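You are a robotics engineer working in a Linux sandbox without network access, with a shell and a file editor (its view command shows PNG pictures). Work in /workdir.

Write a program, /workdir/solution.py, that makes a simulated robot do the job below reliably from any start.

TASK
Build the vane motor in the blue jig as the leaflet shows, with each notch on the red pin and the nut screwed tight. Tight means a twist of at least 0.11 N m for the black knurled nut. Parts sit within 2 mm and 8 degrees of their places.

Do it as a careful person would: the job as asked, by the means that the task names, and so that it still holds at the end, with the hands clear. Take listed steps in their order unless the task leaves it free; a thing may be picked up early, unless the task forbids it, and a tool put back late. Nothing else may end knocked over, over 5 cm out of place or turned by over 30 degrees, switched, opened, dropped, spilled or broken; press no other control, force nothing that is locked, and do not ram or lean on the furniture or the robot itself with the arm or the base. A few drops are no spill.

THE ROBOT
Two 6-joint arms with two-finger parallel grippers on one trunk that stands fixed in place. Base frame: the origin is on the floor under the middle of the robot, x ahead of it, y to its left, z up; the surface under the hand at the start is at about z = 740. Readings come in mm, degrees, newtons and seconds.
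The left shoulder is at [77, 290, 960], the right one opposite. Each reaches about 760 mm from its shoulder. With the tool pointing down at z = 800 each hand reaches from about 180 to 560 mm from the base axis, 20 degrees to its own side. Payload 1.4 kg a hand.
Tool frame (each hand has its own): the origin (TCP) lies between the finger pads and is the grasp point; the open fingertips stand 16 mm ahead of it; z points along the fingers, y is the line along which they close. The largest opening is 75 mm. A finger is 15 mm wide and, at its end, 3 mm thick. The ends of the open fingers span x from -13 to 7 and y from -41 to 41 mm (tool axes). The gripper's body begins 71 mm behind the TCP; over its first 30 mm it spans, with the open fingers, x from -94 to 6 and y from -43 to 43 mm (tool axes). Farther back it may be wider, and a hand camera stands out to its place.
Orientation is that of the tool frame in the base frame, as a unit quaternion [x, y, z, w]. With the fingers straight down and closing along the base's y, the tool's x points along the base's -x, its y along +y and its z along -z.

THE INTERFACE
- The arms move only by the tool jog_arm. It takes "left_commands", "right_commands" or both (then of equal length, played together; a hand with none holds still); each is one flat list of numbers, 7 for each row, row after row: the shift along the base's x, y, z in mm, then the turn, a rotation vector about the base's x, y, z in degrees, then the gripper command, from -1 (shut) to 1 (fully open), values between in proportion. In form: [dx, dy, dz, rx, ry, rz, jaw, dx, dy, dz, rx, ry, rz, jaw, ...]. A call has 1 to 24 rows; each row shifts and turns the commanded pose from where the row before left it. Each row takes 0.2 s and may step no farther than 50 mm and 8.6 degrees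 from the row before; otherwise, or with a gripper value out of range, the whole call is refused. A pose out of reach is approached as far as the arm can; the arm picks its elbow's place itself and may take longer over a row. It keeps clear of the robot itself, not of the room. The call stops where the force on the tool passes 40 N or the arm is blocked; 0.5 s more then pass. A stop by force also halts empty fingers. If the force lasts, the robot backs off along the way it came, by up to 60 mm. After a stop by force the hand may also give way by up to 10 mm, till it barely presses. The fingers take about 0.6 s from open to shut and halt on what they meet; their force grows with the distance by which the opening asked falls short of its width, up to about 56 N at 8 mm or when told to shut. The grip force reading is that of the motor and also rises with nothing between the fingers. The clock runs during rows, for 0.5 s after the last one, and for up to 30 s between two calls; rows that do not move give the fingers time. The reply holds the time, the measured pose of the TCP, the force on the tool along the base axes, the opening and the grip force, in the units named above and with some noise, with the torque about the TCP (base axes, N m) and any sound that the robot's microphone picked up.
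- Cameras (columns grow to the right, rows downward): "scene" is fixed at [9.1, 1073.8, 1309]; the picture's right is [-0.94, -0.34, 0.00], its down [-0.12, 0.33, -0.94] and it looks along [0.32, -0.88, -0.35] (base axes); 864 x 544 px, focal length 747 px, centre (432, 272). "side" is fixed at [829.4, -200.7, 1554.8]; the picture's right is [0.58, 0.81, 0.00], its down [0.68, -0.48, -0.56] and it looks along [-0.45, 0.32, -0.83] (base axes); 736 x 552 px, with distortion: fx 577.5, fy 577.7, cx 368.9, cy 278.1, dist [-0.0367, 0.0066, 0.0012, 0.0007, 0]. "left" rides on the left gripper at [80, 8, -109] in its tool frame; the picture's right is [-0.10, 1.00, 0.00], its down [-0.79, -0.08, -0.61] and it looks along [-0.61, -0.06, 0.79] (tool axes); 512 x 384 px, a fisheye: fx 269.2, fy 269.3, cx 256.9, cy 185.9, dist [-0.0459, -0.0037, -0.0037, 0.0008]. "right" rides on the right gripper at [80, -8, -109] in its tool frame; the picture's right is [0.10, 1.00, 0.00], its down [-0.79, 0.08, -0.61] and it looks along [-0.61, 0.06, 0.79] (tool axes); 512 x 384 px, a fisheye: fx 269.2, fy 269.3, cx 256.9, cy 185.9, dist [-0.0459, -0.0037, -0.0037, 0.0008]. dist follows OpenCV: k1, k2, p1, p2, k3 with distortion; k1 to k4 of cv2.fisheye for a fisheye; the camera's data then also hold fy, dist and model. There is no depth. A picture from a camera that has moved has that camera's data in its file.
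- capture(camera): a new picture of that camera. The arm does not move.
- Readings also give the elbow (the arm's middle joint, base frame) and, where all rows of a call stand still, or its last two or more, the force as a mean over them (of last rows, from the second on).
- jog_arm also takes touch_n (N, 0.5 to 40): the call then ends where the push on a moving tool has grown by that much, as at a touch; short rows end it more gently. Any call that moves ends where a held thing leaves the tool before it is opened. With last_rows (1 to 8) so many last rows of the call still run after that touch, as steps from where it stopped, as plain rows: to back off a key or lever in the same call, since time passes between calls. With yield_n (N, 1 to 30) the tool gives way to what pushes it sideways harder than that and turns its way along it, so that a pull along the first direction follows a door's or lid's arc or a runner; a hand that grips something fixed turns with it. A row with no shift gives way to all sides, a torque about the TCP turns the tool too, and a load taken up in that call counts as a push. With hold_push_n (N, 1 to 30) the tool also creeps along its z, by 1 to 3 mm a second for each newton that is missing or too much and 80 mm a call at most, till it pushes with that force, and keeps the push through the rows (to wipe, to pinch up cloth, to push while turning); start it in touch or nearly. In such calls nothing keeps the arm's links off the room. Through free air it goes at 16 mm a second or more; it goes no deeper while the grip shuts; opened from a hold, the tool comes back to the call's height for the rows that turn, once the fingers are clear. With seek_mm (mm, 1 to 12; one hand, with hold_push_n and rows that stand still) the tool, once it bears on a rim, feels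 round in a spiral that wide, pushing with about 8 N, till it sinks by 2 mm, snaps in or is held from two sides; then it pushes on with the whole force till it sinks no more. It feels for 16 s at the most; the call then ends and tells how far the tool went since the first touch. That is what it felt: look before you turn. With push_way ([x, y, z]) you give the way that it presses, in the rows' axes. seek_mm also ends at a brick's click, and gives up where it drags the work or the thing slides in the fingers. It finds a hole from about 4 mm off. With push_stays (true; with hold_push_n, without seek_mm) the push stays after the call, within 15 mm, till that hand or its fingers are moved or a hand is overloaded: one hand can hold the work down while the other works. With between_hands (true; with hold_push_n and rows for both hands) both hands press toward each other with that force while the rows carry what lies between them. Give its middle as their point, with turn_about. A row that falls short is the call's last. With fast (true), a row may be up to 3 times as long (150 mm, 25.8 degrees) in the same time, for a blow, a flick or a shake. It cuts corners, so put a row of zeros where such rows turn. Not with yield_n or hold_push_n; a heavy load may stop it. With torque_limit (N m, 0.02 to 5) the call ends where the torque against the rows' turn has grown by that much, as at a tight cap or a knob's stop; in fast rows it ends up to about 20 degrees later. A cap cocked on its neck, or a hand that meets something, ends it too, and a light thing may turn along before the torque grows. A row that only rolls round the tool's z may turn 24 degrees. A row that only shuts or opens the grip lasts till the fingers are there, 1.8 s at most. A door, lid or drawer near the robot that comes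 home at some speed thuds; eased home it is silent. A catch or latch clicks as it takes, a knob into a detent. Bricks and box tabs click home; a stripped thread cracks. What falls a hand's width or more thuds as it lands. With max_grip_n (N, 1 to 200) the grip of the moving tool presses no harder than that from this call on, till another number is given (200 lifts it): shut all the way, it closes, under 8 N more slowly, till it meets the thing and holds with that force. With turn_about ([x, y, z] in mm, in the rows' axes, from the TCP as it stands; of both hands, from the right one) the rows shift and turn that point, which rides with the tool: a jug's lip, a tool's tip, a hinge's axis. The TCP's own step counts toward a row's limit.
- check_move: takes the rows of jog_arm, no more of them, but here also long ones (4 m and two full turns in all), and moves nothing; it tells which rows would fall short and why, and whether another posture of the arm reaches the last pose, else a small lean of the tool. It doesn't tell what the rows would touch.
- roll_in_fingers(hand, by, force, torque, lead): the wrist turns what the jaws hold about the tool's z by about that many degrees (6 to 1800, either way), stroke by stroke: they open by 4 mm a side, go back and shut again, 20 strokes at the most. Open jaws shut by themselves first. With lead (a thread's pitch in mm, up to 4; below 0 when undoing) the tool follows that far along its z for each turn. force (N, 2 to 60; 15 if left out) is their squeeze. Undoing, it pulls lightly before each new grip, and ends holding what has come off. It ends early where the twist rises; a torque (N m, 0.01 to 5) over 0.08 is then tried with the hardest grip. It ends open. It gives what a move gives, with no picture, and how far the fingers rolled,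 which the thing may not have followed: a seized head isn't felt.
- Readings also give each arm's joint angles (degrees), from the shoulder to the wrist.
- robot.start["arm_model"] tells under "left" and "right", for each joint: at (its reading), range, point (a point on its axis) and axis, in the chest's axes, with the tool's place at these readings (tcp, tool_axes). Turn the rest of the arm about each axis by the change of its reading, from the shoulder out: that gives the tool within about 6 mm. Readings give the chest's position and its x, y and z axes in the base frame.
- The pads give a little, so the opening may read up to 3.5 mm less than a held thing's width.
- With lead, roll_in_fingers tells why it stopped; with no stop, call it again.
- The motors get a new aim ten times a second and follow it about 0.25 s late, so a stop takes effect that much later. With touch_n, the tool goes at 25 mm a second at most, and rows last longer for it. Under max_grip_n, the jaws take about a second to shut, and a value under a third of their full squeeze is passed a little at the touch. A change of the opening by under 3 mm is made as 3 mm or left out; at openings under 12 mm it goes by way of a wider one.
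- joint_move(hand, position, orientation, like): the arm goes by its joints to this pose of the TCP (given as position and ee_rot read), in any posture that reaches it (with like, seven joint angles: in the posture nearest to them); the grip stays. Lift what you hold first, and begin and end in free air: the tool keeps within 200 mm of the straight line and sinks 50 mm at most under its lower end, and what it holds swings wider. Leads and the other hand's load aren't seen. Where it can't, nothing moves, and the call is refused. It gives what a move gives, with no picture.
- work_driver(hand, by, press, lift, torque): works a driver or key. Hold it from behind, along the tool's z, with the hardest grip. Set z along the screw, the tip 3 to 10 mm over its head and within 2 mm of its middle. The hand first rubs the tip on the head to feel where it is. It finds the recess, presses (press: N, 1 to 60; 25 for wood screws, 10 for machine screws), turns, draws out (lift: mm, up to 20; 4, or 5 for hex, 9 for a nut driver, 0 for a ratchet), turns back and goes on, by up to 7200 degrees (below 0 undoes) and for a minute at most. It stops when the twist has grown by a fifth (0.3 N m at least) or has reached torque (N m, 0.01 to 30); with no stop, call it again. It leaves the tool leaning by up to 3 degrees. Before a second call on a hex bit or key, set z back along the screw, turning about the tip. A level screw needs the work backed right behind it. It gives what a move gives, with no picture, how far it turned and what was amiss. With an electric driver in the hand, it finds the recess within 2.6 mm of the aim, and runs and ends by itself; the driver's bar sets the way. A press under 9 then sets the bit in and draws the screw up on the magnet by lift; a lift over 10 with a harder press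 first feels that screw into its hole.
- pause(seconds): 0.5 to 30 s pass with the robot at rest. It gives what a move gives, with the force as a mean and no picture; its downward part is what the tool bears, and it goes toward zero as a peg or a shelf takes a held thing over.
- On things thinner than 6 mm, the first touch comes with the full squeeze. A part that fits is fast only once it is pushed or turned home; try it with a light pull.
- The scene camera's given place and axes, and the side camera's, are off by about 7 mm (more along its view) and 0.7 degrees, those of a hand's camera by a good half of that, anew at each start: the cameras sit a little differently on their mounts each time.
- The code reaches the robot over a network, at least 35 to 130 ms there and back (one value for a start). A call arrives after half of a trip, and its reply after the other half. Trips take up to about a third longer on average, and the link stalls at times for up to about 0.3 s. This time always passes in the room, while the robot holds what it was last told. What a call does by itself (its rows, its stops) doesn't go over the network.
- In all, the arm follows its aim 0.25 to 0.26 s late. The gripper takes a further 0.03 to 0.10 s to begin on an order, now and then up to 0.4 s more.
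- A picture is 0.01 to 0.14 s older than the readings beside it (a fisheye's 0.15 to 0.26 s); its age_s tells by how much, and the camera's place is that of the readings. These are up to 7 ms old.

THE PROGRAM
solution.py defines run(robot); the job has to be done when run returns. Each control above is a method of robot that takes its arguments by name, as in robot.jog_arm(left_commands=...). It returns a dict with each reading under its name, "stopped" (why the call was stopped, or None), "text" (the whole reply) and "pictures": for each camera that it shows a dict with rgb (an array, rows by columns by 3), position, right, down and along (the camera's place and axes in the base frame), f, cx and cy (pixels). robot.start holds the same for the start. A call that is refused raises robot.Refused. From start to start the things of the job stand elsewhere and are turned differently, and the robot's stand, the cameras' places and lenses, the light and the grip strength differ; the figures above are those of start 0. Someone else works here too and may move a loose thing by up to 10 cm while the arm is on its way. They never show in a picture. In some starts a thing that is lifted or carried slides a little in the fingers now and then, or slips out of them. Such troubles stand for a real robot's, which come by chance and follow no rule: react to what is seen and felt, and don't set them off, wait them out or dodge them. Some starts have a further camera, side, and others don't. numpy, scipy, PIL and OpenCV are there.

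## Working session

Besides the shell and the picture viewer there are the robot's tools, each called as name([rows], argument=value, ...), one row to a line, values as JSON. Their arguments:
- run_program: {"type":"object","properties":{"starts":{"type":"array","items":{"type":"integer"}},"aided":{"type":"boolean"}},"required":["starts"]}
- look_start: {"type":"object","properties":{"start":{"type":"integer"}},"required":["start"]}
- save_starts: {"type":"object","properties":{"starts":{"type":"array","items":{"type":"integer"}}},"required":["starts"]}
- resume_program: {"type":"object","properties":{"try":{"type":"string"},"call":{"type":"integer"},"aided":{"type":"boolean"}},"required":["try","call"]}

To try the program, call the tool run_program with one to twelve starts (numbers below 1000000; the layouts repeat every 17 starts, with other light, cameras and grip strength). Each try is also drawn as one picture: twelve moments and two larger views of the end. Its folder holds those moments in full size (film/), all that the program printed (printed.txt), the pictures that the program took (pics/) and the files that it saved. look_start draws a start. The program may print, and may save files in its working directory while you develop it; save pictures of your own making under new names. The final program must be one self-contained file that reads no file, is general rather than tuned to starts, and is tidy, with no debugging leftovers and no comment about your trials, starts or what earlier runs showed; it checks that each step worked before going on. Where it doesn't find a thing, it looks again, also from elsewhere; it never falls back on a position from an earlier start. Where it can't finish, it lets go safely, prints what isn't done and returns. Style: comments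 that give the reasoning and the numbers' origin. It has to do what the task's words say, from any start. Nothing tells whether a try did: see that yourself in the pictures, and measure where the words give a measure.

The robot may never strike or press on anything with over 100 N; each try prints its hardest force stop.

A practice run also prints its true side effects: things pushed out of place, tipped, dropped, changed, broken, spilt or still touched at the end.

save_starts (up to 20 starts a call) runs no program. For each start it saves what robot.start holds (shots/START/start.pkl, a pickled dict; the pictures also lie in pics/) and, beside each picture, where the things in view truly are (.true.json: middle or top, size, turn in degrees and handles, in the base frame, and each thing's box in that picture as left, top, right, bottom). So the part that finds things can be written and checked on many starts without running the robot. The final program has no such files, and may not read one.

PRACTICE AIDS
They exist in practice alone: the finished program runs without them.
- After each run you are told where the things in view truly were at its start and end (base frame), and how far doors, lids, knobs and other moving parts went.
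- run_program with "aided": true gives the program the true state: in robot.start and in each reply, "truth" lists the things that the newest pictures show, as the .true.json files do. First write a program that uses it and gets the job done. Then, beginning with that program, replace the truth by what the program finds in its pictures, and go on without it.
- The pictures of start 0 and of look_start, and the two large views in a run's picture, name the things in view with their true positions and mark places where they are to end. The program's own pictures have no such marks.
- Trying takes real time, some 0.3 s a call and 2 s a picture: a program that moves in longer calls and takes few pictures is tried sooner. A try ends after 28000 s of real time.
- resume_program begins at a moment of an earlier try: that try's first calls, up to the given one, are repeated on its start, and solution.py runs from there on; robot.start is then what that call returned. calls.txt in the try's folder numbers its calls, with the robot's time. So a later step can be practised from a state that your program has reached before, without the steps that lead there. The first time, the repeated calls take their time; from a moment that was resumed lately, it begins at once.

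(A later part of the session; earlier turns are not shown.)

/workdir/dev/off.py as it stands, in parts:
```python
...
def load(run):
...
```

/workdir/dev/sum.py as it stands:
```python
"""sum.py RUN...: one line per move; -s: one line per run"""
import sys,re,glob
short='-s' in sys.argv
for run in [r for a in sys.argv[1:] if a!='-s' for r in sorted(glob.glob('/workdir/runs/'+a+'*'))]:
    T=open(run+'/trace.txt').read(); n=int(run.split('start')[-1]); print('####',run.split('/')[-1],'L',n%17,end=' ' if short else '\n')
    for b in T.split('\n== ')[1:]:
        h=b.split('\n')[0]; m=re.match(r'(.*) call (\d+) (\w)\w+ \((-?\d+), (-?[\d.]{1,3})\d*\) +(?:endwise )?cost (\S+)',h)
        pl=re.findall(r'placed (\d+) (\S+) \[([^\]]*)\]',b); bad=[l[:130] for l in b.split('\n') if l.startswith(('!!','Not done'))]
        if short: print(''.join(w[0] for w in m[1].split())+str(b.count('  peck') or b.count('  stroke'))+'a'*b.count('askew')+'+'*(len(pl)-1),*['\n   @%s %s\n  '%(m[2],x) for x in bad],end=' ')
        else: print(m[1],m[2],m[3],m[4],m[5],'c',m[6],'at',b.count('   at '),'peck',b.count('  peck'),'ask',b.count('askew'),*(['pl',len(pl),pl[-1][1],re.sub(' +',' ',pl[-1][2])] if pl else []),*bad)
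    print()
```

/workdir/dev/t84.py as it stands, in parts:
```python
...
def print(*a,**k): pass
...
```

run_program(starts=[251,252,253,254,255,256,257,258,259,260,261,262], aided=true)

```text
start 251: the program ran to its end; ended at 763 s after 368 calls; force stops 0; side effects: none; picture: runs/047_start251/film.png
truly, at the start (base frame, mm): ball bearing middle [284.0, 2.0, 744.0], turned 87.0 degrees; bronze end plate middle [397.0, 245.0, 745.0], turned -79.0 degrees; ball bearing middle [527.0, 96.0, 744.0], turned -107.0 degrees; bronze end plate middle [540.0, 275.0, 745.0], turned -90.0 degrees; dark motor cylinder middle [331.0, 142.0, 752.0], turned 61.0 degrees; slotted rotor middle [501.0, 274.0, 778.0], turned 125.0 degrees; fibre vane middle [456.0, 31.0, 755.0], turned -89.0 degrees; fibre vane middle [422.0, 31.0, 755.0], turned -89.0 degrees; fibre vane middle [388.0, 31.0, 755.0], turned -89.0 degrees; fibre vane middle [354.0, 30.0, 755.0], turned -89.0 degrees; black knurled nut middle [538.0, 151.0, 748.0], turned -71.0 degrees; nylon parts holder middle [434.0, 31.0, 756.0], turned 91.0 degrees; fine P400 sanding disc middle [540.0, 423.0, 761.0], turned 115.0 degrees; leaflet middle [692.0, 90.0, 873.0], turned -88.0 degrees; blue tray middle [370.0, 622.0, 771.0], turned -90.0 degrees
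truly, at the end (base frame, mm): ball bearing middle [450.0, 150.0, 765.0], turned 177.0 degrees; bronze end plate middle [450.0, 150.0, 769.0], turned -90.0 degrees; ball bearing middle [450.0, 150.0, 807.0], turned -15.0 degrees; bronze end plate middle [450.0, 150.0, 803.0], turned -89.0 degrees; dark motor cylinder middle [450.0, 150.0, 786.0], turned -90.0 degrees; slotted rotor middle [450.0, 150.0, 786.0], turned 176.0 degrees; fibre vane middle [433.0, 151.0, 785.0], turned -3.0 degrees; fibre vane middle [465.0, 149.0, 785.0], turned -4.0 degrees; fibre vane middle [449.0, 135.0, 785.0], turned -94.0 degrees; fibre vane middle [451.0, 166.0, 785.0], turned 86.0 degrees; black knurled nut middle [450.0, 150.0, 819.0], turned 15.0 degrees; yellow-taped bundle middle [135.0, -430.0, 758.0], turned -179.0 degrees; red-taped bundle middle [65.0, -430.0, 758.0], turned -180.0 degrees; fine P400 sanding disc middle [540.0, 423.0, 761.0], turned 115.0 degrees; blue tray middle [370.0, 622.0, 771.0], turned -90.0 degrees; nylon parts holder middle [432.0, 31.0, 756.0], turned 90.0 degrees
truly, parts that move: brown tube carton left wall turns from 90 (shut) to 0 (open) degrees: 2 at the start, 2 to 2 on the way, 2 at the end
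calls 368 cpu 134

start 252: the program ran to its end; ended at 854 s after 420 calls; force stops 0; side effects: none; picture: runs/047_start252/film.png
truly, at the start (base frame, mm): ball bearing middle [597.0, 179.0, 744.0], turned -121.0 degrees; bronze end plate middle [352.0, 271.0, 745.0], turned -86.0 degrees; ball bearing middle [339.0, 17.0, 744.0], turned -105.0 degrees; bronze end plate middle [557.0, 274.0, 745.0], turned -85.0 degrees; dark motor cylinder middle [391.0, 164.0, 752.0], turned -112.0 degrees; slotted rotor middle [525.0, 201.0, 778.0], turned 169.0 degrees; fibre vane middle [525.0, -4.0, 755.0], turned -74.0 degrees; fibre vane middle [492.0, -13.0, 755.0], turned -74.0 degrees; fibre vane middle [459.0, -22.0, 755.0], turned -74.0 degrees; fibre vane middle [427.0, -32.0, 755.0], turned -74.0 degrees; black knurled nut middle [568.0, -126.0, 748.0], turned 11.0 degrees; blue tray middle [420.0, 622.0, 771.0], turned -90.0 degrees; nylon parts holder middle [504.0, -10.0, 756.0], turned 106.0 degrees; fine P400 sanding disc middle [590.0, 423.0, 761.0], turned 115.0 degrees; yellow-taped bundle middle [185.0, -430.0, 758.0], turned -179.0 degrees; wooden bar holder middle [603.0, 622.0, 768.0], turned -90.0 degrees
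truly, at the end (base frame, mm): ball bearing middle [500.0, 150.0, 807.0], turned -32.0 degrees; bronze end plate middle [500.0, 150.0, 769.0], turned -90.0 degrees; ball bearing middle [500.0, 150.0, 765.0], turned -15.0 degrees; bronze end plate middle [500.0, 150.0, 803.0], turned -90.0 degrees; dark motor cylinder middle [499.0, 150.0, 786.0], turned -90.0 degrees; slotted rotor middle [500.0, 150.0, 786.0], turned 176.0 degrees; fibre vane middle [501.0, 165.0, 785.0], turned -94.0 degrees; fibre vane middle [483.0, 152.0, 785.0], turned -4.0 degrees; fibre vane middle [515.0, 149.0, 785.0], turned -4.0 degrees; fibre vane middle [499.0, 135.0, 785.0], turned -94.0 degrees; black knurled nut middle [500.0, 150.0, 819.0], turned 95.0 degrees; yellow-taped bundle middle [185.0, -430.0, 758.0], turned -179.0 degrees; red-taped bundle middle [115.0, -430.0, 758.0], turned -180.0 degrees; blue-taped bundle middle [45.0, -430.0, 758.0], turned 179.0 degrees; blue tray middle [420.0, 622.0, 771.0], turned -90.0 degrees; fine P400 sanding disc middle [590.0, 423.0, 761.0], turned 115.0 degrees
calls 420 cpu 151

start 253: the program ran to its end; ended at 796 s after 404 calls; force stops 0; side effects: none; picture: runs/047_start253/film.png
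truly, at the start (base frame, mm): ball bearing middle [301.0, -20.0, 744.0], turned -74.0 degrees; bronze end plate middle [338.0, 224.0, 745.0], turned -100.0 degrees; ball bearing middle [352.0, -192.0, 744.0], turned -75.0 degrees; bronze end plate middle [512.0, 182.0, 745.0], turned 41.0 degrees; dark motor cylinder middle [325.0, 137.0, 752.0], turned -95.0 degrees; slotted rotor middle [436.0, -112.0, 778.0], turned 30.0 degrees; fibre vane middle [481.0, -20.0, 755.0], turned -78.0 degrees; fibre vane middle [448.0, -27.0, 755.0], turned -78.0 degrees; fibre vane middle [414.0, -35.0, 755.0], turned -78.0 degrees; fibre vane middle [381.0, -42.0, 755.0], turned -78.0 degrees; black knurled nut middle [554.0, -119.0, 748.0], turned -174.0 degrees; nylon parts holder middle [459.0, -25.0, 756.0], turned 102.0 degrees; fine P400 sanding disc middle [540.0, 373.0, 761.0], turned 115.0 degrees; yellow-taped bundle middle [135.0, -480.0, 758.0], turned -179.0 degrees; leaflet middle [701.0, -20.0, 873.0], turned -90.0 degrees
truly, at the end (base frame, mm): ball bearing middle [450.0, 100.0, 765.0], turned 17.0 degrees; bronze end plate middle [450.0, 100.0, 769.0], turned -90.0 degrees; ball bearing middle [450.0, 100.0, 807.0], turned 18.0 degrees; bronze end plate middle [450.0, 100.0, 803.0], turned -90.0 degrees; dark motor cylinder middle [450.0, 100.0, 786.0], turned -90.0 degrees; slotted rotor middle [450.0, 100.0, 786.0], turned -4.0 degrees; fibre vane middle [434.0, 102.0, 785.0], turned 176.0 degrees; fibre vane middle [449.0, 85.0, 785.0], turned -95.0 degrees; fibre vane middle [465.0, 99.0, 785.0], turned -4.0 degrees; fibre vane middle [451.0, 115.0, 785.0], turned 86.0 degrees; black knurled nut middle [450.0, 100.0, 819.0], turned 153.0 degrees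; yellow-taped bundle middle [135.0, -480.0, 758.0], turned -179.0 degrees; red-taped bundle middle [65.0, -480.0, 758.0], turned -180.0 degrees; blue tray middle [370.0, 572.0, 771.0], turned -90.0 degrees; fine P400 sanding disc middle [540.0, 373.0, 761.0], turned 115.0 degrees; wooden bar holder middle [553.0, 572.0, 768.0], turned -90.0 degrees
truly, parts that move: brown tube carton left bottom flap turns from 90 (shut) to 0 (open) degrees: 0 at the start, 0 to 0 on the way, 0 at the end
calls 404 cpu 135

start 254: the program ran to its end; ended at 873 s after 457 calls; force stops 0; side effects: none; picture: runs/047_start254/film.png
truly, at the start (base frame, mm): ball bearing middle [471.0, 80.0, 744.0], turned -60.0 degrees; bronze end plate middle [257.0, 227.0, 745.0], turned -89.0 degrees; ball bearing middle [226.0, 4.0, 744.0], turned -119.0 degrees; bronze end plate middle [341.0, 296.0, 745.0], turned 99.0 degrees; dark motor cylinder middle [476.0, 163.0, 752.0], turned -170.0 degrees; slotted rotor middle [393.0, -97.0, 778.0], turned 179.0 degrees; fibre vane middle [403.0, -14.0, 755.0], turned -81.0 degrees; fibre vane middle [369.0, -19.0, 755.0], turned -81.0 degrees; fibre vane middle [336.0, -24.0, 755.0], turned -81.0 degrees; fibre vane middle [302.0, -29.0, 755.0], turned -81.0 degrees; black knurled nut middle [276.0, 113.0, 748.0], turned 69.0 degrees; nylon parts holder middle [381.0, -17.0, 756.0], turned 99.0 degrees; leaflet middle [635.0, 98.0, 873.0], turned -94.0 degrees; fine P400 sanding disc middle [490.0, 423.0, 761.0], turned 115.0 degrees
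truly, at the end (base frame, mm): ball bearing middle [400.0, 150.0, 765.0], turned 103.0 degrees; bronze end plate middle [400.0, 150.0, 769.0], turned -91.0 degrees; ball bearing middle [400.0, 150.0, 807.0], turned 50.0 degrees; bronze end plate middle [400.0, 150.0, 803.0], turned -89.0 degrees; dark motor cylinder middle [400.0, 150.0, 786.0], turned -90.0 degrees; slotted rotor middle [400.0, 150.0, 786.0], turned -4.0 degrees; fibre vane middle [401.0, 165.0, 785.0], turned 86.0 degrees; fibre vane middle [417.0, 149.0, 785.0], turned -4.0 degrees; fibre vane middle [399.0, 135.0, 785.0], turned -94.0 degrees; fibre vane middle [383.0, 152.0, 785.0], turned -4.0 degrees; black knurled nut middle [400.0, 150.0, 819.0], turned 155.0 degrees; yellow-taped bundle middle [85.0, -430.0, 758.0], turned -179.0 degrees; fine P400 sanding disc middle [490.0, 423.0, 761.0], turned 115.0 degrees; blue tray middle [320.0, 622.0, 771.0], turned -90.0 degrees; nylon parts holder middle [380.0, -18.0, 756.0], turned 99.0 degrees; medium P240 sanding disc middle [635.0, 419.0, 761.0], turned 95.0 degrees
calls 457 cpu 161

start 255: the program ran to its end; ended at 489 s after 249 calls; force stops 0; side effects: none; picture: runs/047_start255/film.png
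truly, at the start (base frame, mm): ball bearing middle [503.0, -141.0, 744.0], turned -51.0 degrees; bronze end plate middle [451.0, 224.0, 745.0], turned -91.0 degrees; ball bearing middle [331.0, -7.0, 744.0], turned 112.0 degrees; bronze end plate middle [552.0, 177.0, 745.0], turned -141.0 degrees; dark motor cylinder middle [399.0, 75.0, 752.0], turned 69.0 degrees; slotted rotor middle [322.0, 137.0, 778.0], turned -178.0 degrees; fibre vane middle [543.0, -56.0, 755.0], turned -102.0 degrees; fibre vane middle [510.0, -49.0, 755.0], turned -102.0 degrees; fibre vane middle [477.0, -42.0, 755.0], turned -102.0 degrees; fibre vane middle [443.0, -35.0, 755.0], turned -102.0 degrees; black knurled nut middle [581.0, -177.0, 748.0], turned 7.0 degrees; blue tray middle [420.0, 572.0, 771.0], turned -90.0 degrees; nylon parts holder middle [522.0, -52.0, 756.0], turned 78.0 degrees; fine P400 sanding disc middle [590.0, 373.0, 761.0], turned 115.0 degrees; yellow-taped bundle middle [185.0, -480.0, 758.0], turned -179.0 degrees; wooden bar holder middle [603.0, 572.0, 768.0], turned -90.0 degrees
truly, at the end (base frame, mm): ball bearing middle [503.0, -141.0, 744.0], turned -51.0 degrees; bronze end plate middle [500.0, 100.0, 769.0], turned -90.0 degrees; ball bearing middle [500.0, 100.0, 765.0], turned -164.0 degrees; bronze end plate middle [552.0, 177.0, 745.0], turned -141.0 degrees; dark motor cylinder middle [501.0, 100.0, 786.0], turned -89.0 degrees; slotted rotor middle [500.0, 100.0, 786.0], turned -90.0 degrees; fibre vane middle [484.0, 100.0, 785.0], turned -180.0 degrees; fibre vane middle [500.0, 83.0, 785.0], turned -89.0 degrees; fibre vane middle [499.0, 114.0, 785.0], turned -90.0 degrees; fibre vane middle [497.0, 13.0, 742.0], turned -128.0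 degrees; black knurled nut middle [581.0, -177.0, 748.0], turned 7.0 degrees; yellow-taped bundle middle [185.0, -480.0, 758.0], turned -179.0 degrees; red-taped bundle middle [115.0, -480.0, 758.0], turned -180.0 degrees; blue-taped bundle middle [45.0, -480.0, 758.0], turned 179.0 degrees; blue tray middle [420.0, 572.0, 771.0], turned -90.0 degrees; fine P400 sanding disc middle [590.0, 373.0, 761.0], turned 115.0 degrees
truly, parts that move: brown tube carton front bottom flap turns from 90 (shut) to 0 (open) degrees: 0 at the start, 0 to 0 on the way, 0 at the end
Not done: fit the vane, fit the upper plate, fit the bearing, fit the nut, tighten the nut. Stopped because no arm can bring the vane to the jig.
calls 249 cpu 139

start 256: the program ran to its end; ended at 977 s after 470 calls; force stops 0; side effects: none; picture: runs/047_start256/film.png
truly, at the start (base frame, mm): ball bearing middle [322.0, -99.0, 744.0], turned -117.0 degrees; bronze end plate middle [358.0, 225.0, 745.0], turned -86.0 degrees; ball bearing middle [454.0, -171.0, 744.0], turned 55.0 degrees; bronze end plate middle [586.0, 159.0, 745.0], turned -17.0 degrees; dark motor cylinder middle [395.0, 93.0, 752.0], turned -53.0 degrees; slotted rotor middle [578.0, -128.0, 778.0], turned 1.0 degrees; fibre vane middle [525.0, -29.0, 755.0], turned -91.0 degrees; fibre vane middle [491.0, -29.0, 755.0], turned -91.0 degrees; fibre vane middle [457.0, -28.0, 755.0], turned -91.0 degrees; fibre vane middle [423.0, -27.0, 755.0], turned -91.0 degrees; black knurled nut middle [495.0, 192.0, 748.0], turned 79.0 degrees; nylon parts holder middle [503.0, -29.0, 756.0], turned 89.0 degrees; fine P400 sanding disc middle [590.0, 373.0, 761.0], turned 115.0 degrees
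truly, at the end (base frame, mm): ball bearing middle [500.0, 100.0, 765.0], turned 167.0 degrees; bronze end plate middle [500.0, 100.0, 769.0], turned -90.0 degrees; ball bearing middle [500.0, 100.0, 807.0], turned 145.0 degrees; bronze end plate middle [500.0, 100.0, 803.0], turned -88.0 degrees; dark motor cylinder middle [500.0, 100.0, 786.0], turned -90.0 degrees; slotted rotor middle [500.0, 100.0, 786.0], turned 86.0 degrees; fibre vane middle [498.0, 83.0, 785.0], turned -94.0 degrees; fibre vane middle [484.0, 102.0, 785.0], turned 175.0 degrees; fibre vane middle [515.0, 99.0, 785.0], turned -4.0 degrees; fibre vane middle [501.0, 115.0, 785.0], turned 86.0 degrees; black knurled nut middle [500.0, 100.0, 819.0], turned -153.0 degrees; yellow-taped bundle middle [185.0, -480.0, 758.0], turned -179.0 degrees; red-taped bundle middle [115.0, -480.0, 758.0], turned -180.0 degrees; blue-taped bundle middle [45.0, -480.0, 758.0], turned 179.0 degrees; blue tray middle [420.0, 572.0, 771.0], turned -90.0 degrees; fine P400 sanding disc middle [590.0, 373.0, 761.0], turned 115.0 degrees
truly, parts that move: brown tube carton left bottom flap turns from 90 (shut) to 0 (open) degrees: 0 at the start, 0 to 0 on the way, 0 at the end; brown tube carton left wall turns from 90 (shut) to 0 (open) degrees: 2 at the start, 2 to 2 on the way, 2 at the end; brown tube carton left top flap turns from 90 (shut) to 0 (open) degrees: 0 at the start, 0 to 0 on the way, 0 at the end
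calls 470 cpu 186

start 257: the program ran to its end; ended at 352 s after 172 calls; force stops 0; side effects: vm plate0 on the floor; picture: runs/047_start257/film.png
truly, at the start (base frame, mm): ball bearing middle [606.0, -93.0, 744.0], turned 19.0 degrees; bronze end plate middle [458.0, 66.0, 745.0], turned -85.0 degrees; ball bearing middle [370.0, -82.0, 744.0], turned -81.0 degrees; bronze end plate middle [595.0, 93.0, 745.0], turned -5.0 degrees; dark motor cylinder middle [571.0, 9.0, 752.0], turned 49.0 degrees; slotted rotor middle [380.0, 1.0, 778.0], turned 178.0 degrees; fibre vane middle [495.0, -202.0, 755.0], turned -109.0 degrees; fibre vane middle [463.0, -190.0, 755.0], turned -109.0 degrees; fibre vane middle [431.0, -179.0, 755.0], turned -109.0 degrees; fibre vane middle [399.0, -168.0, 755.0], turned -109.0 degrees; black knurled nut middle [487.0, -297.0, 748.0], turned 28.0 degrees; nylon parts holder middle [475.0, -194.0, 756.0], turned 71.0 degrees; fine P400 sanding disc middle [590.0, 223.0, 761.0], turned 115.0 degrees; yellow-taped bundle middle [185.0, -630.0, 758.0], turned -179.0 degrees; blue tray middle [420.0, 422.0, 771.0], turned -90.0 degrees
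truly, at the end (base frame, mm): ball bearing middle [606.0, -93.0, 744.0], turned 19.0 degrees; bronze end plate middle [-63.0, 2170.0, 29.0], turned -91.0 degrees; ball bearing middle [500.0, -50.0, 765.0], turned 9.0 degrees; bronze end plate middle [595.0, 93.0, 745.0], turned -5.0 degrees; dark motor cylinder middle [571.0, 9.0, 752.0], turned 49.0 degrees; slotted rotor middle [380.0, 1.0, 778.0], turned 178.0 degrees; fibre vane middle [495.0, -202.0, 755.0], turned -109.0 degrees; fibre vane middle [463.0, -190.0, 755.0], turned -109.0 degrees; fibre vane middle [431.0, -179.0, 755.0], turned -109.0 degrees; fibre vane middle [399.0, -168.0, 755.0], turned -109.0 degrees; black knurled nut middle [487.0, -297.0, 748.0], turned 28.0 degrees; blue tray middle [420.0, 422.0, 771.0], turned -90.0 degrees; nylon parts holder middle [475.0, -194.0, 756.0], turned 71.0 degrees; yellow-taped bundle middle [185.0, -630.0, 758.0], turned -179.0 degrees; fine P400 sanding disc middle [590.0, 223.0, 761.0], turned 115.0 degrees; wooden bar holder middle [603.0, 422.0, 768.0], turned -90.0 degrees
Not done: fit the lower plate, fit the rotor, fit the cylinder, fit the vane, fit the vane, fit the vane, fit the vane, fit the upper plate, fit the bearing, fit the nut, tighten the nut. Stopped because the lower plate is not in sight.
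calls 172 cpu 121

start 258: the program ran to its end; ended at 810 s after 421 calls; force stops 0; side effects: none; picture: runs/047_start258/film.png
truly, at the start (base frame, mm): ball bearing middle [430.0, -280.0, 744.0], turned 125.0 degrees; bronze end plate middle [443.0, 110.0, 745.0], turned -68.0 degrees; ball bearing middle [545.0, 40.0, 744.0], turned -153.0 degrees; bronze end plate middle [527.0, 127.0, 745.0], turned -89.0 degrees; dark motor cylinder middle [376.0, -5.0, 752.0], turned -25.0 degrees; slotted rotor middle [296.0, -176.0, 778.0], turned -91.0 degrees; fibre vane middle [454.0, -170.0, 755.0], turned -88.0 degrees; fibre vane middle [420.0, -172.0, 755.0], turned -88.0 degrees; fibre vane middle [386.0, -173.0, 755.0], turned -88.0 degrees; fibre vane middle [352.0, -174.0, 755.0], turned -88.0 degrees; black knurled nut middle [272.0, -35.0, 748.0], turned 94.0 degrees; blue tray middle [370.0, 472.0, 771.0], turned -90.0 degrees; nylon parts holder middle [432.0, -171.0, 756.0], turned 92.0 degrees; wooden bar holder middle [553.0, 472.0, 768.0], turned -90.0 degrees; fine P400 sanding disc middle [540.0, 273.0, 761.0], turned 115.0 degrees; leaflet middle [693.0, -49.0, 873.0], turned -91.0 degrees
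truly, at the end (base frame, mm): ball bearing middle [450.0, 0.0, 765.0], turned -145.0 degrees; bronze end plate middle [450.0, 0.0, 769.0], turned -91.0 degrees; ball bearing middle [450.0, 0.0, 807.0], turned -28.0 degrees; bronze end plate middle [450.0, 0.0, 803.0], turned -91.0 degrees; dark motor cylinder middle [451.0, 0.0, 786.0], turned -90.0 degrees; slotted rotor middle [450.0, 0.0, 786.0], turned -4.0 degrees; fibre vane middle [465.0, -1.0, 785.0], turned 176.0 degrees; fibre vane middle [448.0, -17.0, 785.0], turned -94.0 degrees; fibre vane middle [435.0, 1.0, 785.0], turned 176.0 degrees; fibre vane middle [451.0, 16.0, 785.0], turned -92.0 degrees; black knurled nut middle [450.0, 0.0, 819.0], turned -178.0 degrees; blue tray middle [370.0, 472.0, 771.0], turned -90.0 degrees; nylon parts holder middle [431.0, -171.0, 756.0], turned 92.0 degrees; yellow-taped bundle middle [135.0, -580.0, 758.0], turned -179.0 degrees; fine P400 sanding disc middle [540.0, 273.0, 761.0], turned 115.0 degrees; red-taped bundle middle [65.0, -580.0, 758.0], turned -180.0 degrees
calls 421 cpu 136

start 259: the program ran to its end; ended at 892 s after 425 calls; force stops 0; side effects: none; picture: runs/047_start259/film.png
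truly, at the start (base frame, mm): ball bearing middle [433.0, 141.0, 744.0], turned -159.0 degrees; bronze end plate middle [339.0, 217.0, 745.0], turned -75.0 degrees; ball bearing middle [319.0, -101.0, 744.0], turned 79.0 degrees; bronze end plate middle [438.0, 221.0, 745.0], turned -95.0 degrees; dark motor cylinder middle [193.0, 15.0, 752.0], turned -112.0 degrees; slotted rotor middle [246.0, 108.0, 778.0], turned -23.0 degrees; fibre vane middle [369.0, -33.0, 755.0], turned -97.0 degrees; fibre vane middle [335.0, -28.0, 755.0], turned -97.0 degrees; fibre vane middle [301.0, -24.0, 755.0], turned -97.0 degrees; fibre vane middle [267.0, -20.0, 755.0], turned -97.0 degrees; black knurled nut middle [256.0, -117.0, 748.0], turned -57.0 degrees; nylon parts holder middle [347.0, -30.0, 756.0], turned 83.0 degrees; leaflet middle [597.0, 3.0, 873.0], turned -91.0 degrees; fine P400 sanding disc middle [440.0, 373.0, 761.0], turned 115.0 degrees; medium P240 sanding disc middle [585.0, 369.0, 761.0], turned 95.0 degrees
truly, at the end (base frame, mm): ball bearing middle [350.0, 100.0, 765.0], turned -164.0 degrees; bronze end plate middle [350.0, 100.0, 769.0], turned -91.0 degrees; ball bearing middle [350.0, 100.0, 807.0], turned 171.0 degrees; bronze end plate middle [349.0, 100.0, 803.0], turned -93.0 degrees; dark motor cylinder middle [350.0, 100.0, 786.0], turned -91.0 degrees; slotted rotor middle [350.0, 100.0, 786.0], turned -4.0 degrees; fibre vane middle [365.0, 99.0, 785.0], turned -4.0 degrees; fibre vane middle [349.0, 86.0, 785.0], turned -93.0 degrees; fibre vane middle [334.0, 101.0, 785.0], turned -3.0 degrees; fibre vane middle [351.0, 115.0, 785.0], turned -93.0 degrees; black knurled nut middle [350.0, 100.0, 819.0], turned 31.0 degrees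; fine P400 sanding disc middle [440.0, 373.0, 761.0], turned 115.0 degrees; blue tray middle [270.0, 572.0, 771.0], turned -90.0 degrees; yellow-taped bundle middle [35.0, -480.0, 758.0], turned -179.0 degrees; wooden bar holder middle [453.0, 572.0, 768.0], turned -90.0 degrees; medium P240 sanding disc middle [585.0, 369.0, 761.0], turned 95.0 degrees
calls 425 cpu 149

start 260: the program ran to its end; ended at 880 s after 429 calls; force stops 0; side effects: none; picture: runs/047_start260/film.png
truly, at the start (base frame, mm): ball bearing middle [287.0, -116.0, 744.0], turned -13.0 degrees; bronze end plate middle [238.0, 113.0, 745.0], turned -105.0 degrees; ball bearing middle [279.0, -53.0, 744.0], turned 36.0 degrees; bronze end plate middle [324.0, 98.0, 745.0], turned 91.0 degrees; dark motor cylinder middle [466.0, 198.0, 752.0], turned 36.0 degrees; slotted rotor middle [460.0, -118.0, 778.0], turned -125.0 degrees; fibre vane middle [454.0, -11.0, 755.0], turned -76.0 degrees; fibre vane middle [421.0, -20.0, 755.0], turned -76.0 degrees; fibre vane middle [389.0, -28.0, 755.0], turned -76.0 degrees; fibre vane middle [356.0, -36.0, 755.0], turned -76.0 degrees; black knurled nut middle [421.0, -213.0, 748.0], turned -34.0 degrees; nylon parts holder middle [433.0, -17.0, 756.0], turned 104.0 degrees; leaflet middle [651.0, -18.0, 873.0], turned -89.0 degrees; fine P400 sanding disc middle [490.0, 373.0, 761.0], turned 115.0 degrees
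truly, at the end (base frame, mm): ball bearing middle [400.0, 100.0, 807.0], turned 76.0 degrees; bronze end plate middle [400.0, 100.0, 769.0], turned -90.0 degrees; ball bearing middle [400.0, 100.0, 765.0], turned 128.0 degrees; bronze end plate middle [400.0, 100.0, 803.0], turned -89.0 degrees; dark motor cylinder middle [399.0, 100.0, 786.0], turned -95.0 degrees; slotted rotor middle [400.0, 100.0, 786.0], turned -94.0 degrees; fibre vane middle [382.0, 102.0, 785.0], turned -3.0 degrees; fibre vane middle [415.0, 99.0, 785.0], turned -4.0 degrees; fibre vane middle [399.0, 85.0, 785.0], turned -93.0 degrees; fibre vane middle [401.0, 116.0, 785.0], turned 85.0 degrees; black knurled nut middle [400.0, 100.0, 819.0], turned 53.0 degrees; yellow-taped bundle middle [85.0, -480.0, 758.0], turned -179.0 degrees; fine P400 sanding disc middle [490.0, 373.0, 761.0], turned 115.0 degrees; blue tray middle [320.0, 572.0, 771.0], turned -90.0 degrees; wooden bar holder middle [503.0, 572.0, 768.0], turned -90.0 degrees; medium P240 sanding disc middle [635.0, 369.0, 761.0], turned 95.0 degrees
calls 429 cpu 153

start 261: the program ran to its end; ended at 1289 s after 616 calls; force stops 0; side effects: none; picture: runs/047_start261/film.png
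truly, at the start (base frame, mm): ball bearing middle [396.0, -180.0, 744.0], turned -59.0 degrees; bronze end plate middle [478.0, 164.0, 745.0], turned -105.0 degrees; ball bearing middle [591.0, 12.0, 744.0], turned -156.0 degrees; bronze end plate middle [591.0, 98.0, 745.0], turned 57.0 degrees; dark motor cylinder middle [308.0, 115.0, 752.0], turned 87.0 degrees; slotted rotor middle [486.0, -214.0, 778.0], turned -144.0 degrees; fibre vane middle [458.0, -73.0, 755.0], turned -96.0 degrees; fibre vane middle [424.0, -69.0, 755.0], turned -96.0 degrees; fibre vane middle [390.0, -65.0, 755.0], turned -96.0 degrees; fibre vane middle [357.0, -61.0, 755.0], turned -96.0 degrees; black knurled nut middle [421.0, 96.0, 748.0], turned 16.0 degrees; nylon parts holder middle [436.0, -70.0, 756.0], turned 84.0 degrees; fine P400 sanding disc middle [590.0, 323.0, 761.0], turned 115.0 degrees; yellow-taped bundle middle [185.0, -530.0, 758.0], turned -179.0 degrees
truly, at the end (base frame, mm): ball bearing middle [500.0, 50.0, 765.0], turned -107.0 degrees; bronze end plate middle [500.0, 50.0, 769.0], turned -90.0 degrees; ball bearing middle [500.0, 50.0, 807.0], turned -64.0 degrees; bronze end plate middle [500.0, 50.0, 803.0], turned -89.0 degrees; dark motor cylinder middle [500.0, 51.0, 786.0], turned -89.0 degrees; slotted rotor middle [500.0, 50.0, 786.0], turned -94.0 degrees; fibre vane middle [483.0, 52.0, 785.0], turned 176.0 degrees; fibre vane middle [515.0, 49.0, 785.0], turned -4.0 degrees; fibre vane middle [499.0, 35.0, 785.0], turned -95.0 degrees; fibre vane middle [501.0, 65.0, 785.0], turned 86.0 degrees; black knurled nut middle [500.0, 50.0, 819.0], turned 87.0 degrees; yellow-taped bundle middle [185.0, -530.0, 758.0], turned -179.0 degrees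; red-taped bundle middle [115.0, -530.0, 758.0], turned -180.0 degrees; blue tray middle [420.0, 522.0, 771.0], turned -90.0 degrees; blue-taped bundle middle [45.0, -530.0, 758.0], turned 179.0 degrees; fine P400 sanding disc middle [590.0, 323.0, 761.0], turned 115.0 degrees
truly, parts that move: brown tube carton left bottom flap turns from 90 (shut) to 0 (open) degrees: 0 at the start, 0 to 0 on the way, 0 at the end
calls 616 cpu 430

start 262: the program ran to its end; ended at 771 s after 377 calls; force stops 0; side effects: none; picture: runs/047_start262/film.png
truly, at the start (base frame, mm): ball bearing middle [544.0, 148.0, 744.0], turned -94.0 degrees; bronze end plate middle [439.0, 205.0, 745.0], turned -78.0 degrees; ball bearing middle [372.0, 25.0, 744.0], turned -138.0 degrees; bronze end plate middle [540.0, 62.0, 745.0], turned 125.0 degrees; dark motor cylinder middle [273.0, 35.0, 752.0], turned -19.0 degrees; slotted rotor middle [362.0, 47.0, 778.0], turned 122.0 degrees; fibre vane middle [477.0, -74.0, 755.0], turned -102.0 degrees; fibre vane middle [444.0, -67.0, 755.0], turned -102.0 degrees; fibre vane middle [411.0, -60.0, 755.0], turned -102.0 degrees; fibre vane middle [377.0, -53.0, 755.0], turned -102.0 degrees; black knurled nut middle [387.0, -198.0, 748.0], turned 153.0 degrees; nylon parts holder middle [456.0, -70.0, 756.0], turned 78.0 degrees; fine P400 sanding disc middle [540.0, 373.0, 761.0], turned 115.0 degrees; leaflet middle [700.0, 37.0, 873.0], turned -90.0 degrees
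truly, at the end (base frame, mm): ball bearing middle [450.0, 100.0, 765.0], turned -101.0 degrees; bronze end plate middle [450.0, 100.0, 769.0], turned -90.0 degrees; ball bearing middle [450.0, 100.0, 807.0], turned -50.0 degrees; bronze end plate middle [450.0, 100.0, 803.0], turned -90.0 degrees; dark motor cylinder middle [450.0, 100.0, 786.0], turned -90.0 degrees; slotted rotor middle [450.0, 100.0, 786.0], turned 176.0 degrees; fibre vane middle [449.0, 85.0, 785.0], turned -94.0 degrees; fibre vane middle [433.0, 101.0, 785.0], turned 177.0 degrees; fibre vane middle [464.0, 99.0, 785.0], turned -3.0 degrees; fibre vane middle [451.0, 115.0, 785.0], turned 86.0 degrees; black knurled nut middle [450.0, 100.0, 819.0], turned -119.0 degrees; yellow-taped bundle middle [135.0, -480.0, 758.0], turned -179.0 degrees; red-taped bundle middle [65.0, -480.0, 758.0], turned -180.0 degrees; blue tray middle [370.0, 572.0, 771.0], turned -90.0 degrees; fine P400 sanding disc middle [540.0, 373.0, 761.0], turned 115.0 degrees; nylon parts holder middle [454.0, -70.0, 756.0], turned 78.0 degrees
calls 377 cpu 142
```

```bash
cd /workdir && python3 dev/sum.py -s 047 | cut -c1-170; grep -v "cal \|notch \|^     \|fallen" runs/047_start255/trace.txt | tail -40 | cut -c1-220
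```

```text
#### 047_start251 L 13 b1 lp1 r1 c1 v1 v1 v2 v1 up1 b1 n1 s15 
#### 047_start252 L 14 b1 lp1 r1 c1 v1+ v1+ v0 v1 v1+ up1 b1 n0 n1 s13 
#### 047_start253 L 15 b1 lp1 r1 c1 v1+ v1+ v1+ v1 up1 b1 n1 s14 
#### 047_start254 L 16 b1 lp1 r12a c22aa 
   @138 !! the cylinder does not go in
   c1 v1 v1 v5 v1 up1 b0 b0 b1 n1 s12 
#### 047_start255 L 0 b0 
   @34 !! the bearing is not where it was
   b1 lp1 r1 c1 v1 v0 
   @153 !! STOP call 172 stopped in row 14 (left hand): the held thing left the tool; the comma []
   
   @153 !! the left arm fell short: stopped in row 14 (left hand): the held thing left the tool; the commanded pose is now the measured on
   v1 v1 v0 
   @234 !! the vane is not where it was
   v0 
   @244 !! no arm can bring the vane to the jig
   
   @244 Not done: fit the vane, fit the upper plate, fit the bearing, fit the nut, tighten the nut. Stopped because no arm can bring the v
   
#### 047_start256 L 1 b0 
   @38 !! the bearing is not where it was
   b3a lp1 r0 r1 c1 v4+ v1+ v2 v1 up0 up2 b0 b1+ n1 s12 
#### 047_start257 L 2 b1 lp0 
   @96 !! STOP call 113 stopped in row 11 (right hand): the held thing left the tool; the comm []
   
   @96 !! the right arm fell short: stopped in row 11 (right hand): the held thing left the tool; the commanded pose is now the measured 
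   
   @96 Not done: fit the lower plate, fit the rotor, fit the cylinder, fit the vane, fit the vane, fit the vane, fit the vane, fit the up
   
#### 047_start258 L 3 b1 lp1 r1 c1 v2+ v2+ v1 v1 up1 b0 b0 b1 n1 s13 
#### 047_start259 L 4 b1 lp1 r1 c0 c0 c1 v1 v1 v1 v1+ up1 b1 n1 s21 
#### 047_start260 L 5 b1 lp1 r1 c5aa v1a+ v1 v1 v1 up0 up0 
   @235 !! the upper plate is not where it was
   up0 up1 b1 n1 s12 
#### 047_start261 L 6 b4aaa 
   @44 !! adrift 55 [-4.2  6.1 -9.5  1.4  0.6 -0.1] [ 60.  64.  58.  29. 104.  26.]
   lp0 
   @85 !! the lower plate is not where it was
   lp2 r0 r1 c13aaa v1a+ v2 v1+ v1 up0 up0 up1 b1 n0 
   @390 !! STOP call 402 stopped in row 6 (left hand): the held thing left the tool; the comman []
   
   @390 !! the left arm fell short: stopped in row 6 (left hand): the held thing left the tool; the commanded pose is now the measured one
   n0 
   @410 !! the nut is turned otherwise than it seemed from above
   noif0 
   @415 !! the nut is not where it was
   n0 
   @428 !! the nut is turned otherwise than it seemed from above
   noif0 
   @433 !! the nut is not where it was
   n0 
   @443 !! the nut is turned otherwise than it seemed from above
   noif0 noif0 n1a s13 
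#### 047_start262 L 7 b1 lp1 r1 c1 v1 v1+ v1 v1 up1 b1 n1 s12 
   at [ 2.1 -1.9  3.6] [ 0.2 -0.7 -0. ]
   at [ 1.5 -1.2  5.1] [ 0.1 -0.5  0.1]
   at [-0.   1.5  2.4] [-0.2  0.4  0.2]
   gripped 2.8 56.1
   jig 537 0.91 [-1.2  1.4  0.3  0.1 -0.1  0.2] tilt 0.11
   rotor 97 0.91 [-0.3 -0.1 -0.1 -0.  -0.  -1. ]
   jig 541 0.9 [-1.1  1.   0.3  0.1 -0.1  0.2] tilt 0.24
   rotor 82 0.93 [-0.3  0.  -0.1 -0.  -0.   0. ]
  over 23.3 [ 1.6  0.1 27.7  0.1 -0.   0.1] [0. 0.]  
  peck [ 0.3 -0.6 22.  -0.   0.3 -0. ] [-3.1, -4.7, 0.7]
  lower [ 0.3 -0.2 15.5  0.1  0.1 -0. ] [2.2, 2.1, 1.1]
   jig 540 0.92 [ 0.2  0.1  0.5 -0.   0.   0. ] tilt 0.23
   rotor 55 0.92 [-0.2 -0.3 -0.1  0.  -0.   0.6]
   jig 524 0.92 [ 0.7 -1.1 -0.1  0.1  0.1 -0.1] tilt 0.25
   rotor 123 0.91 [-0.   0.1 -0.  -0.   0.   0.4]
  placed 13 0.87 [0. 0. 0. 0. 0. 0.] [([484.0, 100.0, 785.0], -180.0, 0), ([499.0, 114.0, 785.0], -90.0, 0)]
== vane call 204 right (36, -5)  cost 5.2 at [500. -45.] to [490.  87. 774.] yaws [79, 90]
   at [-0.1  1.   1.9] [-0.2  0.3  0.1]
   gripped 3.0 56.5
   drift 0.7 45
   jig 468 0.85 [-1.   1.7  0.1  0.5 -0.3 -0. ] tilt 0.58
   rotor 101 0.75 [ 1.  -0.7 -0.2  0.1  0.1  0.1]
   jig 506 0.78 [-0.1  0.8  1.3  0.3  0.   0.1] tilt 0.81
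   rotor 75 0.85 [ 0.1 -0.5 -0.3  0.   0.  -0.2]
  over 23.3 [-1.2  1.1 23.3  0.4  0.5  0.1] [0. 0.]  
  peck [-1.1  0.6 16.9  0.6  0.6 -0. ] [-5.7, -3.7, -0.1]
   jig 515 0.77 [-0.2 -0.5 -1.2  0.1  0.3 -0. ] tilt 0.84
   rotor 58 0.76 [-0.1 -0.5 -0.3 -0.   0.  -1.1]
   drift 0.8 44
   drift 0.5 44
   jig 502 0.77 [ 0.7 -0.7  0.7  0.  -0.1  0.1] tilt 0.87
   rotor 125 0.8 [-0.  -0.3 -0.2 -0.   0.   1.2]
  placed 12 0.8 [0. 0. 0. 0. 0. 0.] [([484.0, 100.0, 785.0], -180.0, 0), ([500.0, 83.0, 785.0], -89.0, 0), ([499.0, 114.0, 785.0], -90.0, 0)]
== vane call 234 right (0, 3)  cost 5.1 at [248.  92.] to [352.   4. 740.] yaws [0, 0]
Trying again, because the vane is not where it was.
!! the vane is not where it was
== vane call 244 left (8, 6)  cost 3.6 at [259. 286.] to [505. 101. 774.] yaws [-90, 0]
Trying again, because no arm can bring the vane to the jig.
!! no arm can bring the vane to the jig
Not done: fit the vane, fit the upper plate, fit the bearing, fit the nut, tighten the nut. Stopped because no arm can bring the vane to the jig.
```

```bash
cd /workdir && grep -v "cal \|notch \|^     \|fallen\|   jig " runs/047_start257/trace.txt | awk '/^== lower/{p=1} p' | cut -c1-200; python3 - <<'E'
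import pickle
s,log,notes=pickle.load(open('runs/047_start257/log.pkl','rb'))
last=None
for i,(n,k,r) in enumerate(log[:140]):
    for t in r.get('truth') or []:
        if 'plate' in t['name'] and t['centre'][:2]!=[595.0,93.0]:
            x=(t['centre'],t['yaw'],t['tilt'])
            if x!=last: print(i+1,n,r.get('clock'),x,r.get('left_position'),r.get('right_position'),r.get('left_grip_width'),r.get('right_grip_width'))
            last=x
E
```

```text
== lower plate call 96 right (16, 2.333333333333333)  cost 2.3 at [454.  66.] to [495. -51. 764.] yaws [0, 90]
   drift 0.4 38
   at [-1.5  2.9 -1.2] [-0.6  0.8  0. ]
   at [ 1.1 -0.5 -1.8] [-0.  -0.2  0. ]
   at [ 1.4  0.7 -1.7] [-0.  -0.1  0.1]
   gripped 57.3 51.8
   drift 0.4 38
   held 158 0.9 [-1.4  0.  -0.7 -0.2 -0.1  0.1] total [-1.   0.  -2.5 -0.1 -0.1  0.1]  0.9
!! STOP call 113 stopped in row 11 (right hand): the held thing left the tool; the comm []
Trying again, because the right arm fell short: stopped in row 11 (right hand): the held thing left the tool; the commanded pose is now the measured one.
!! the right arm fell short: stopped in row 11 (right hand): the held thing left the tool; the commanded pose is now the measured one
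   drift 0.3 39
Not done: fit the lower plate, fit the rotor, fit the cylinder, fit the vane, fit the vane, fit the vane, fit the vane, fit the upper plate, fit the bearing, fit the nut, tighten the nut. Stopped beca
1 jog_arm 2.5 ([458.0, 66.0, 745.0], -85.0, 180) [267.3, 62.2, 984.4] [258.2, -328.9, 950.4] 74.9 74.9
113 jog_arm 230.4 ([41.0, 212.0, 75.0], -27.0, 90) [256.7, 333.6, 953.3] [502.7, -43.9, 868.6] 74.9 0.0
114 joint_move 231.2 ([-76.0, 421.0, 29.0], 96.0, 92) [256.7, 333.6, 953.3] [502.7, -43.9, 868.7] 74.9 0.0
115 jog_arm 234.1 ([-72.0, 1237.0, 29.0], -91.0, 90) [256.6, 333.6, 953.3] [503.6, -43.4, 900.7] 74.9 66.2
116 jog_arm 239.4 ([-63.0, 2105.0, 29.0], -91.0, 90) [256.6, 333.6, 953.3] [467.8, -1.0, 870.9] 74.9 74.9
117 capture None ([-63.0, 2114.0, 29.0], -91.0, 90) None None None None
118 pause 240.7 ([-63.0, 2169.0, 29.0], -91.0, 90) [256.6, 333.6, 953.3] [467.7, -1.0, 870.8] 74.9 74.9
119 capture None ([-63.0, 2170.0, 29.0], -91.0, 90) None None None None
```

```bash
cd /workdir && ls && cp -r src src_bak17 && wc -l src/*.py && cat build.py
```

```text
build.py
crops.py
dev
lay.py
mont.py
old
pics
runs
shots
solution.py
src
src_bak10
src_bak11
src_bak12
src_bak13
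src_bak14
src_bak15
src_bak16
src_bak6
src_bak7
src_bak8
src_bak9
start0
   372 src/a_geometry.py
   220 src/b_vision.py
   342 src/c_arm.py
   179 src/d_bench.py
   163 src/e_plan.py
   340 src/f_survey.py
   555 src/g_job.py
  2171 total
"""build.py [final | RUN CALL] [extra=file]: joins src/*.py into solution.py"""
import sys,glob,base64,zlib,re
args=[a for a in sys.argv[1:] if '=' not in a]; extra=[a.split('=')[1] for a in sys.argv[1:] if a.startswith('extra=')]
s=''.join(open(f).read() for f in sorted(glob.glob('src/*.py')))
if args==['final']:
    s=''.join(l for l in s.splitlines(True) if not l.rstrip().endswith('# DEBUG')).replace(' if not RESUME else resumed(robot)','')
    s=re.sub(r'\n{4,}','\n\n\n',s)
else:
    s=s.replace('print(','_say(').replace("_say(f'Not done","_tell(f'Not done")
    s+='\nRESUME=%r\n'%((int(args[1]),base64.b64encode(zlib.compress(open(f'runs/{args[0]}/ck_{args[1]}.pkl','rb').read()))) if args else None,)
    s+="_F=[]\ndef _say(*a,**k):\n    if not _F: _F.append(open('trace.txt','w'))\n    print(*a,file=_F[0],flush=True,**k)\ndef _tell(*a): _say(*a); print(*a)\n"
    s+=''.join(open(f).read().replace('print(','_say(') for f in extra)+open('dev/wrap.py').read()
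open('solution.py','w').write(s); compile(s,'solution.py','exec')
```

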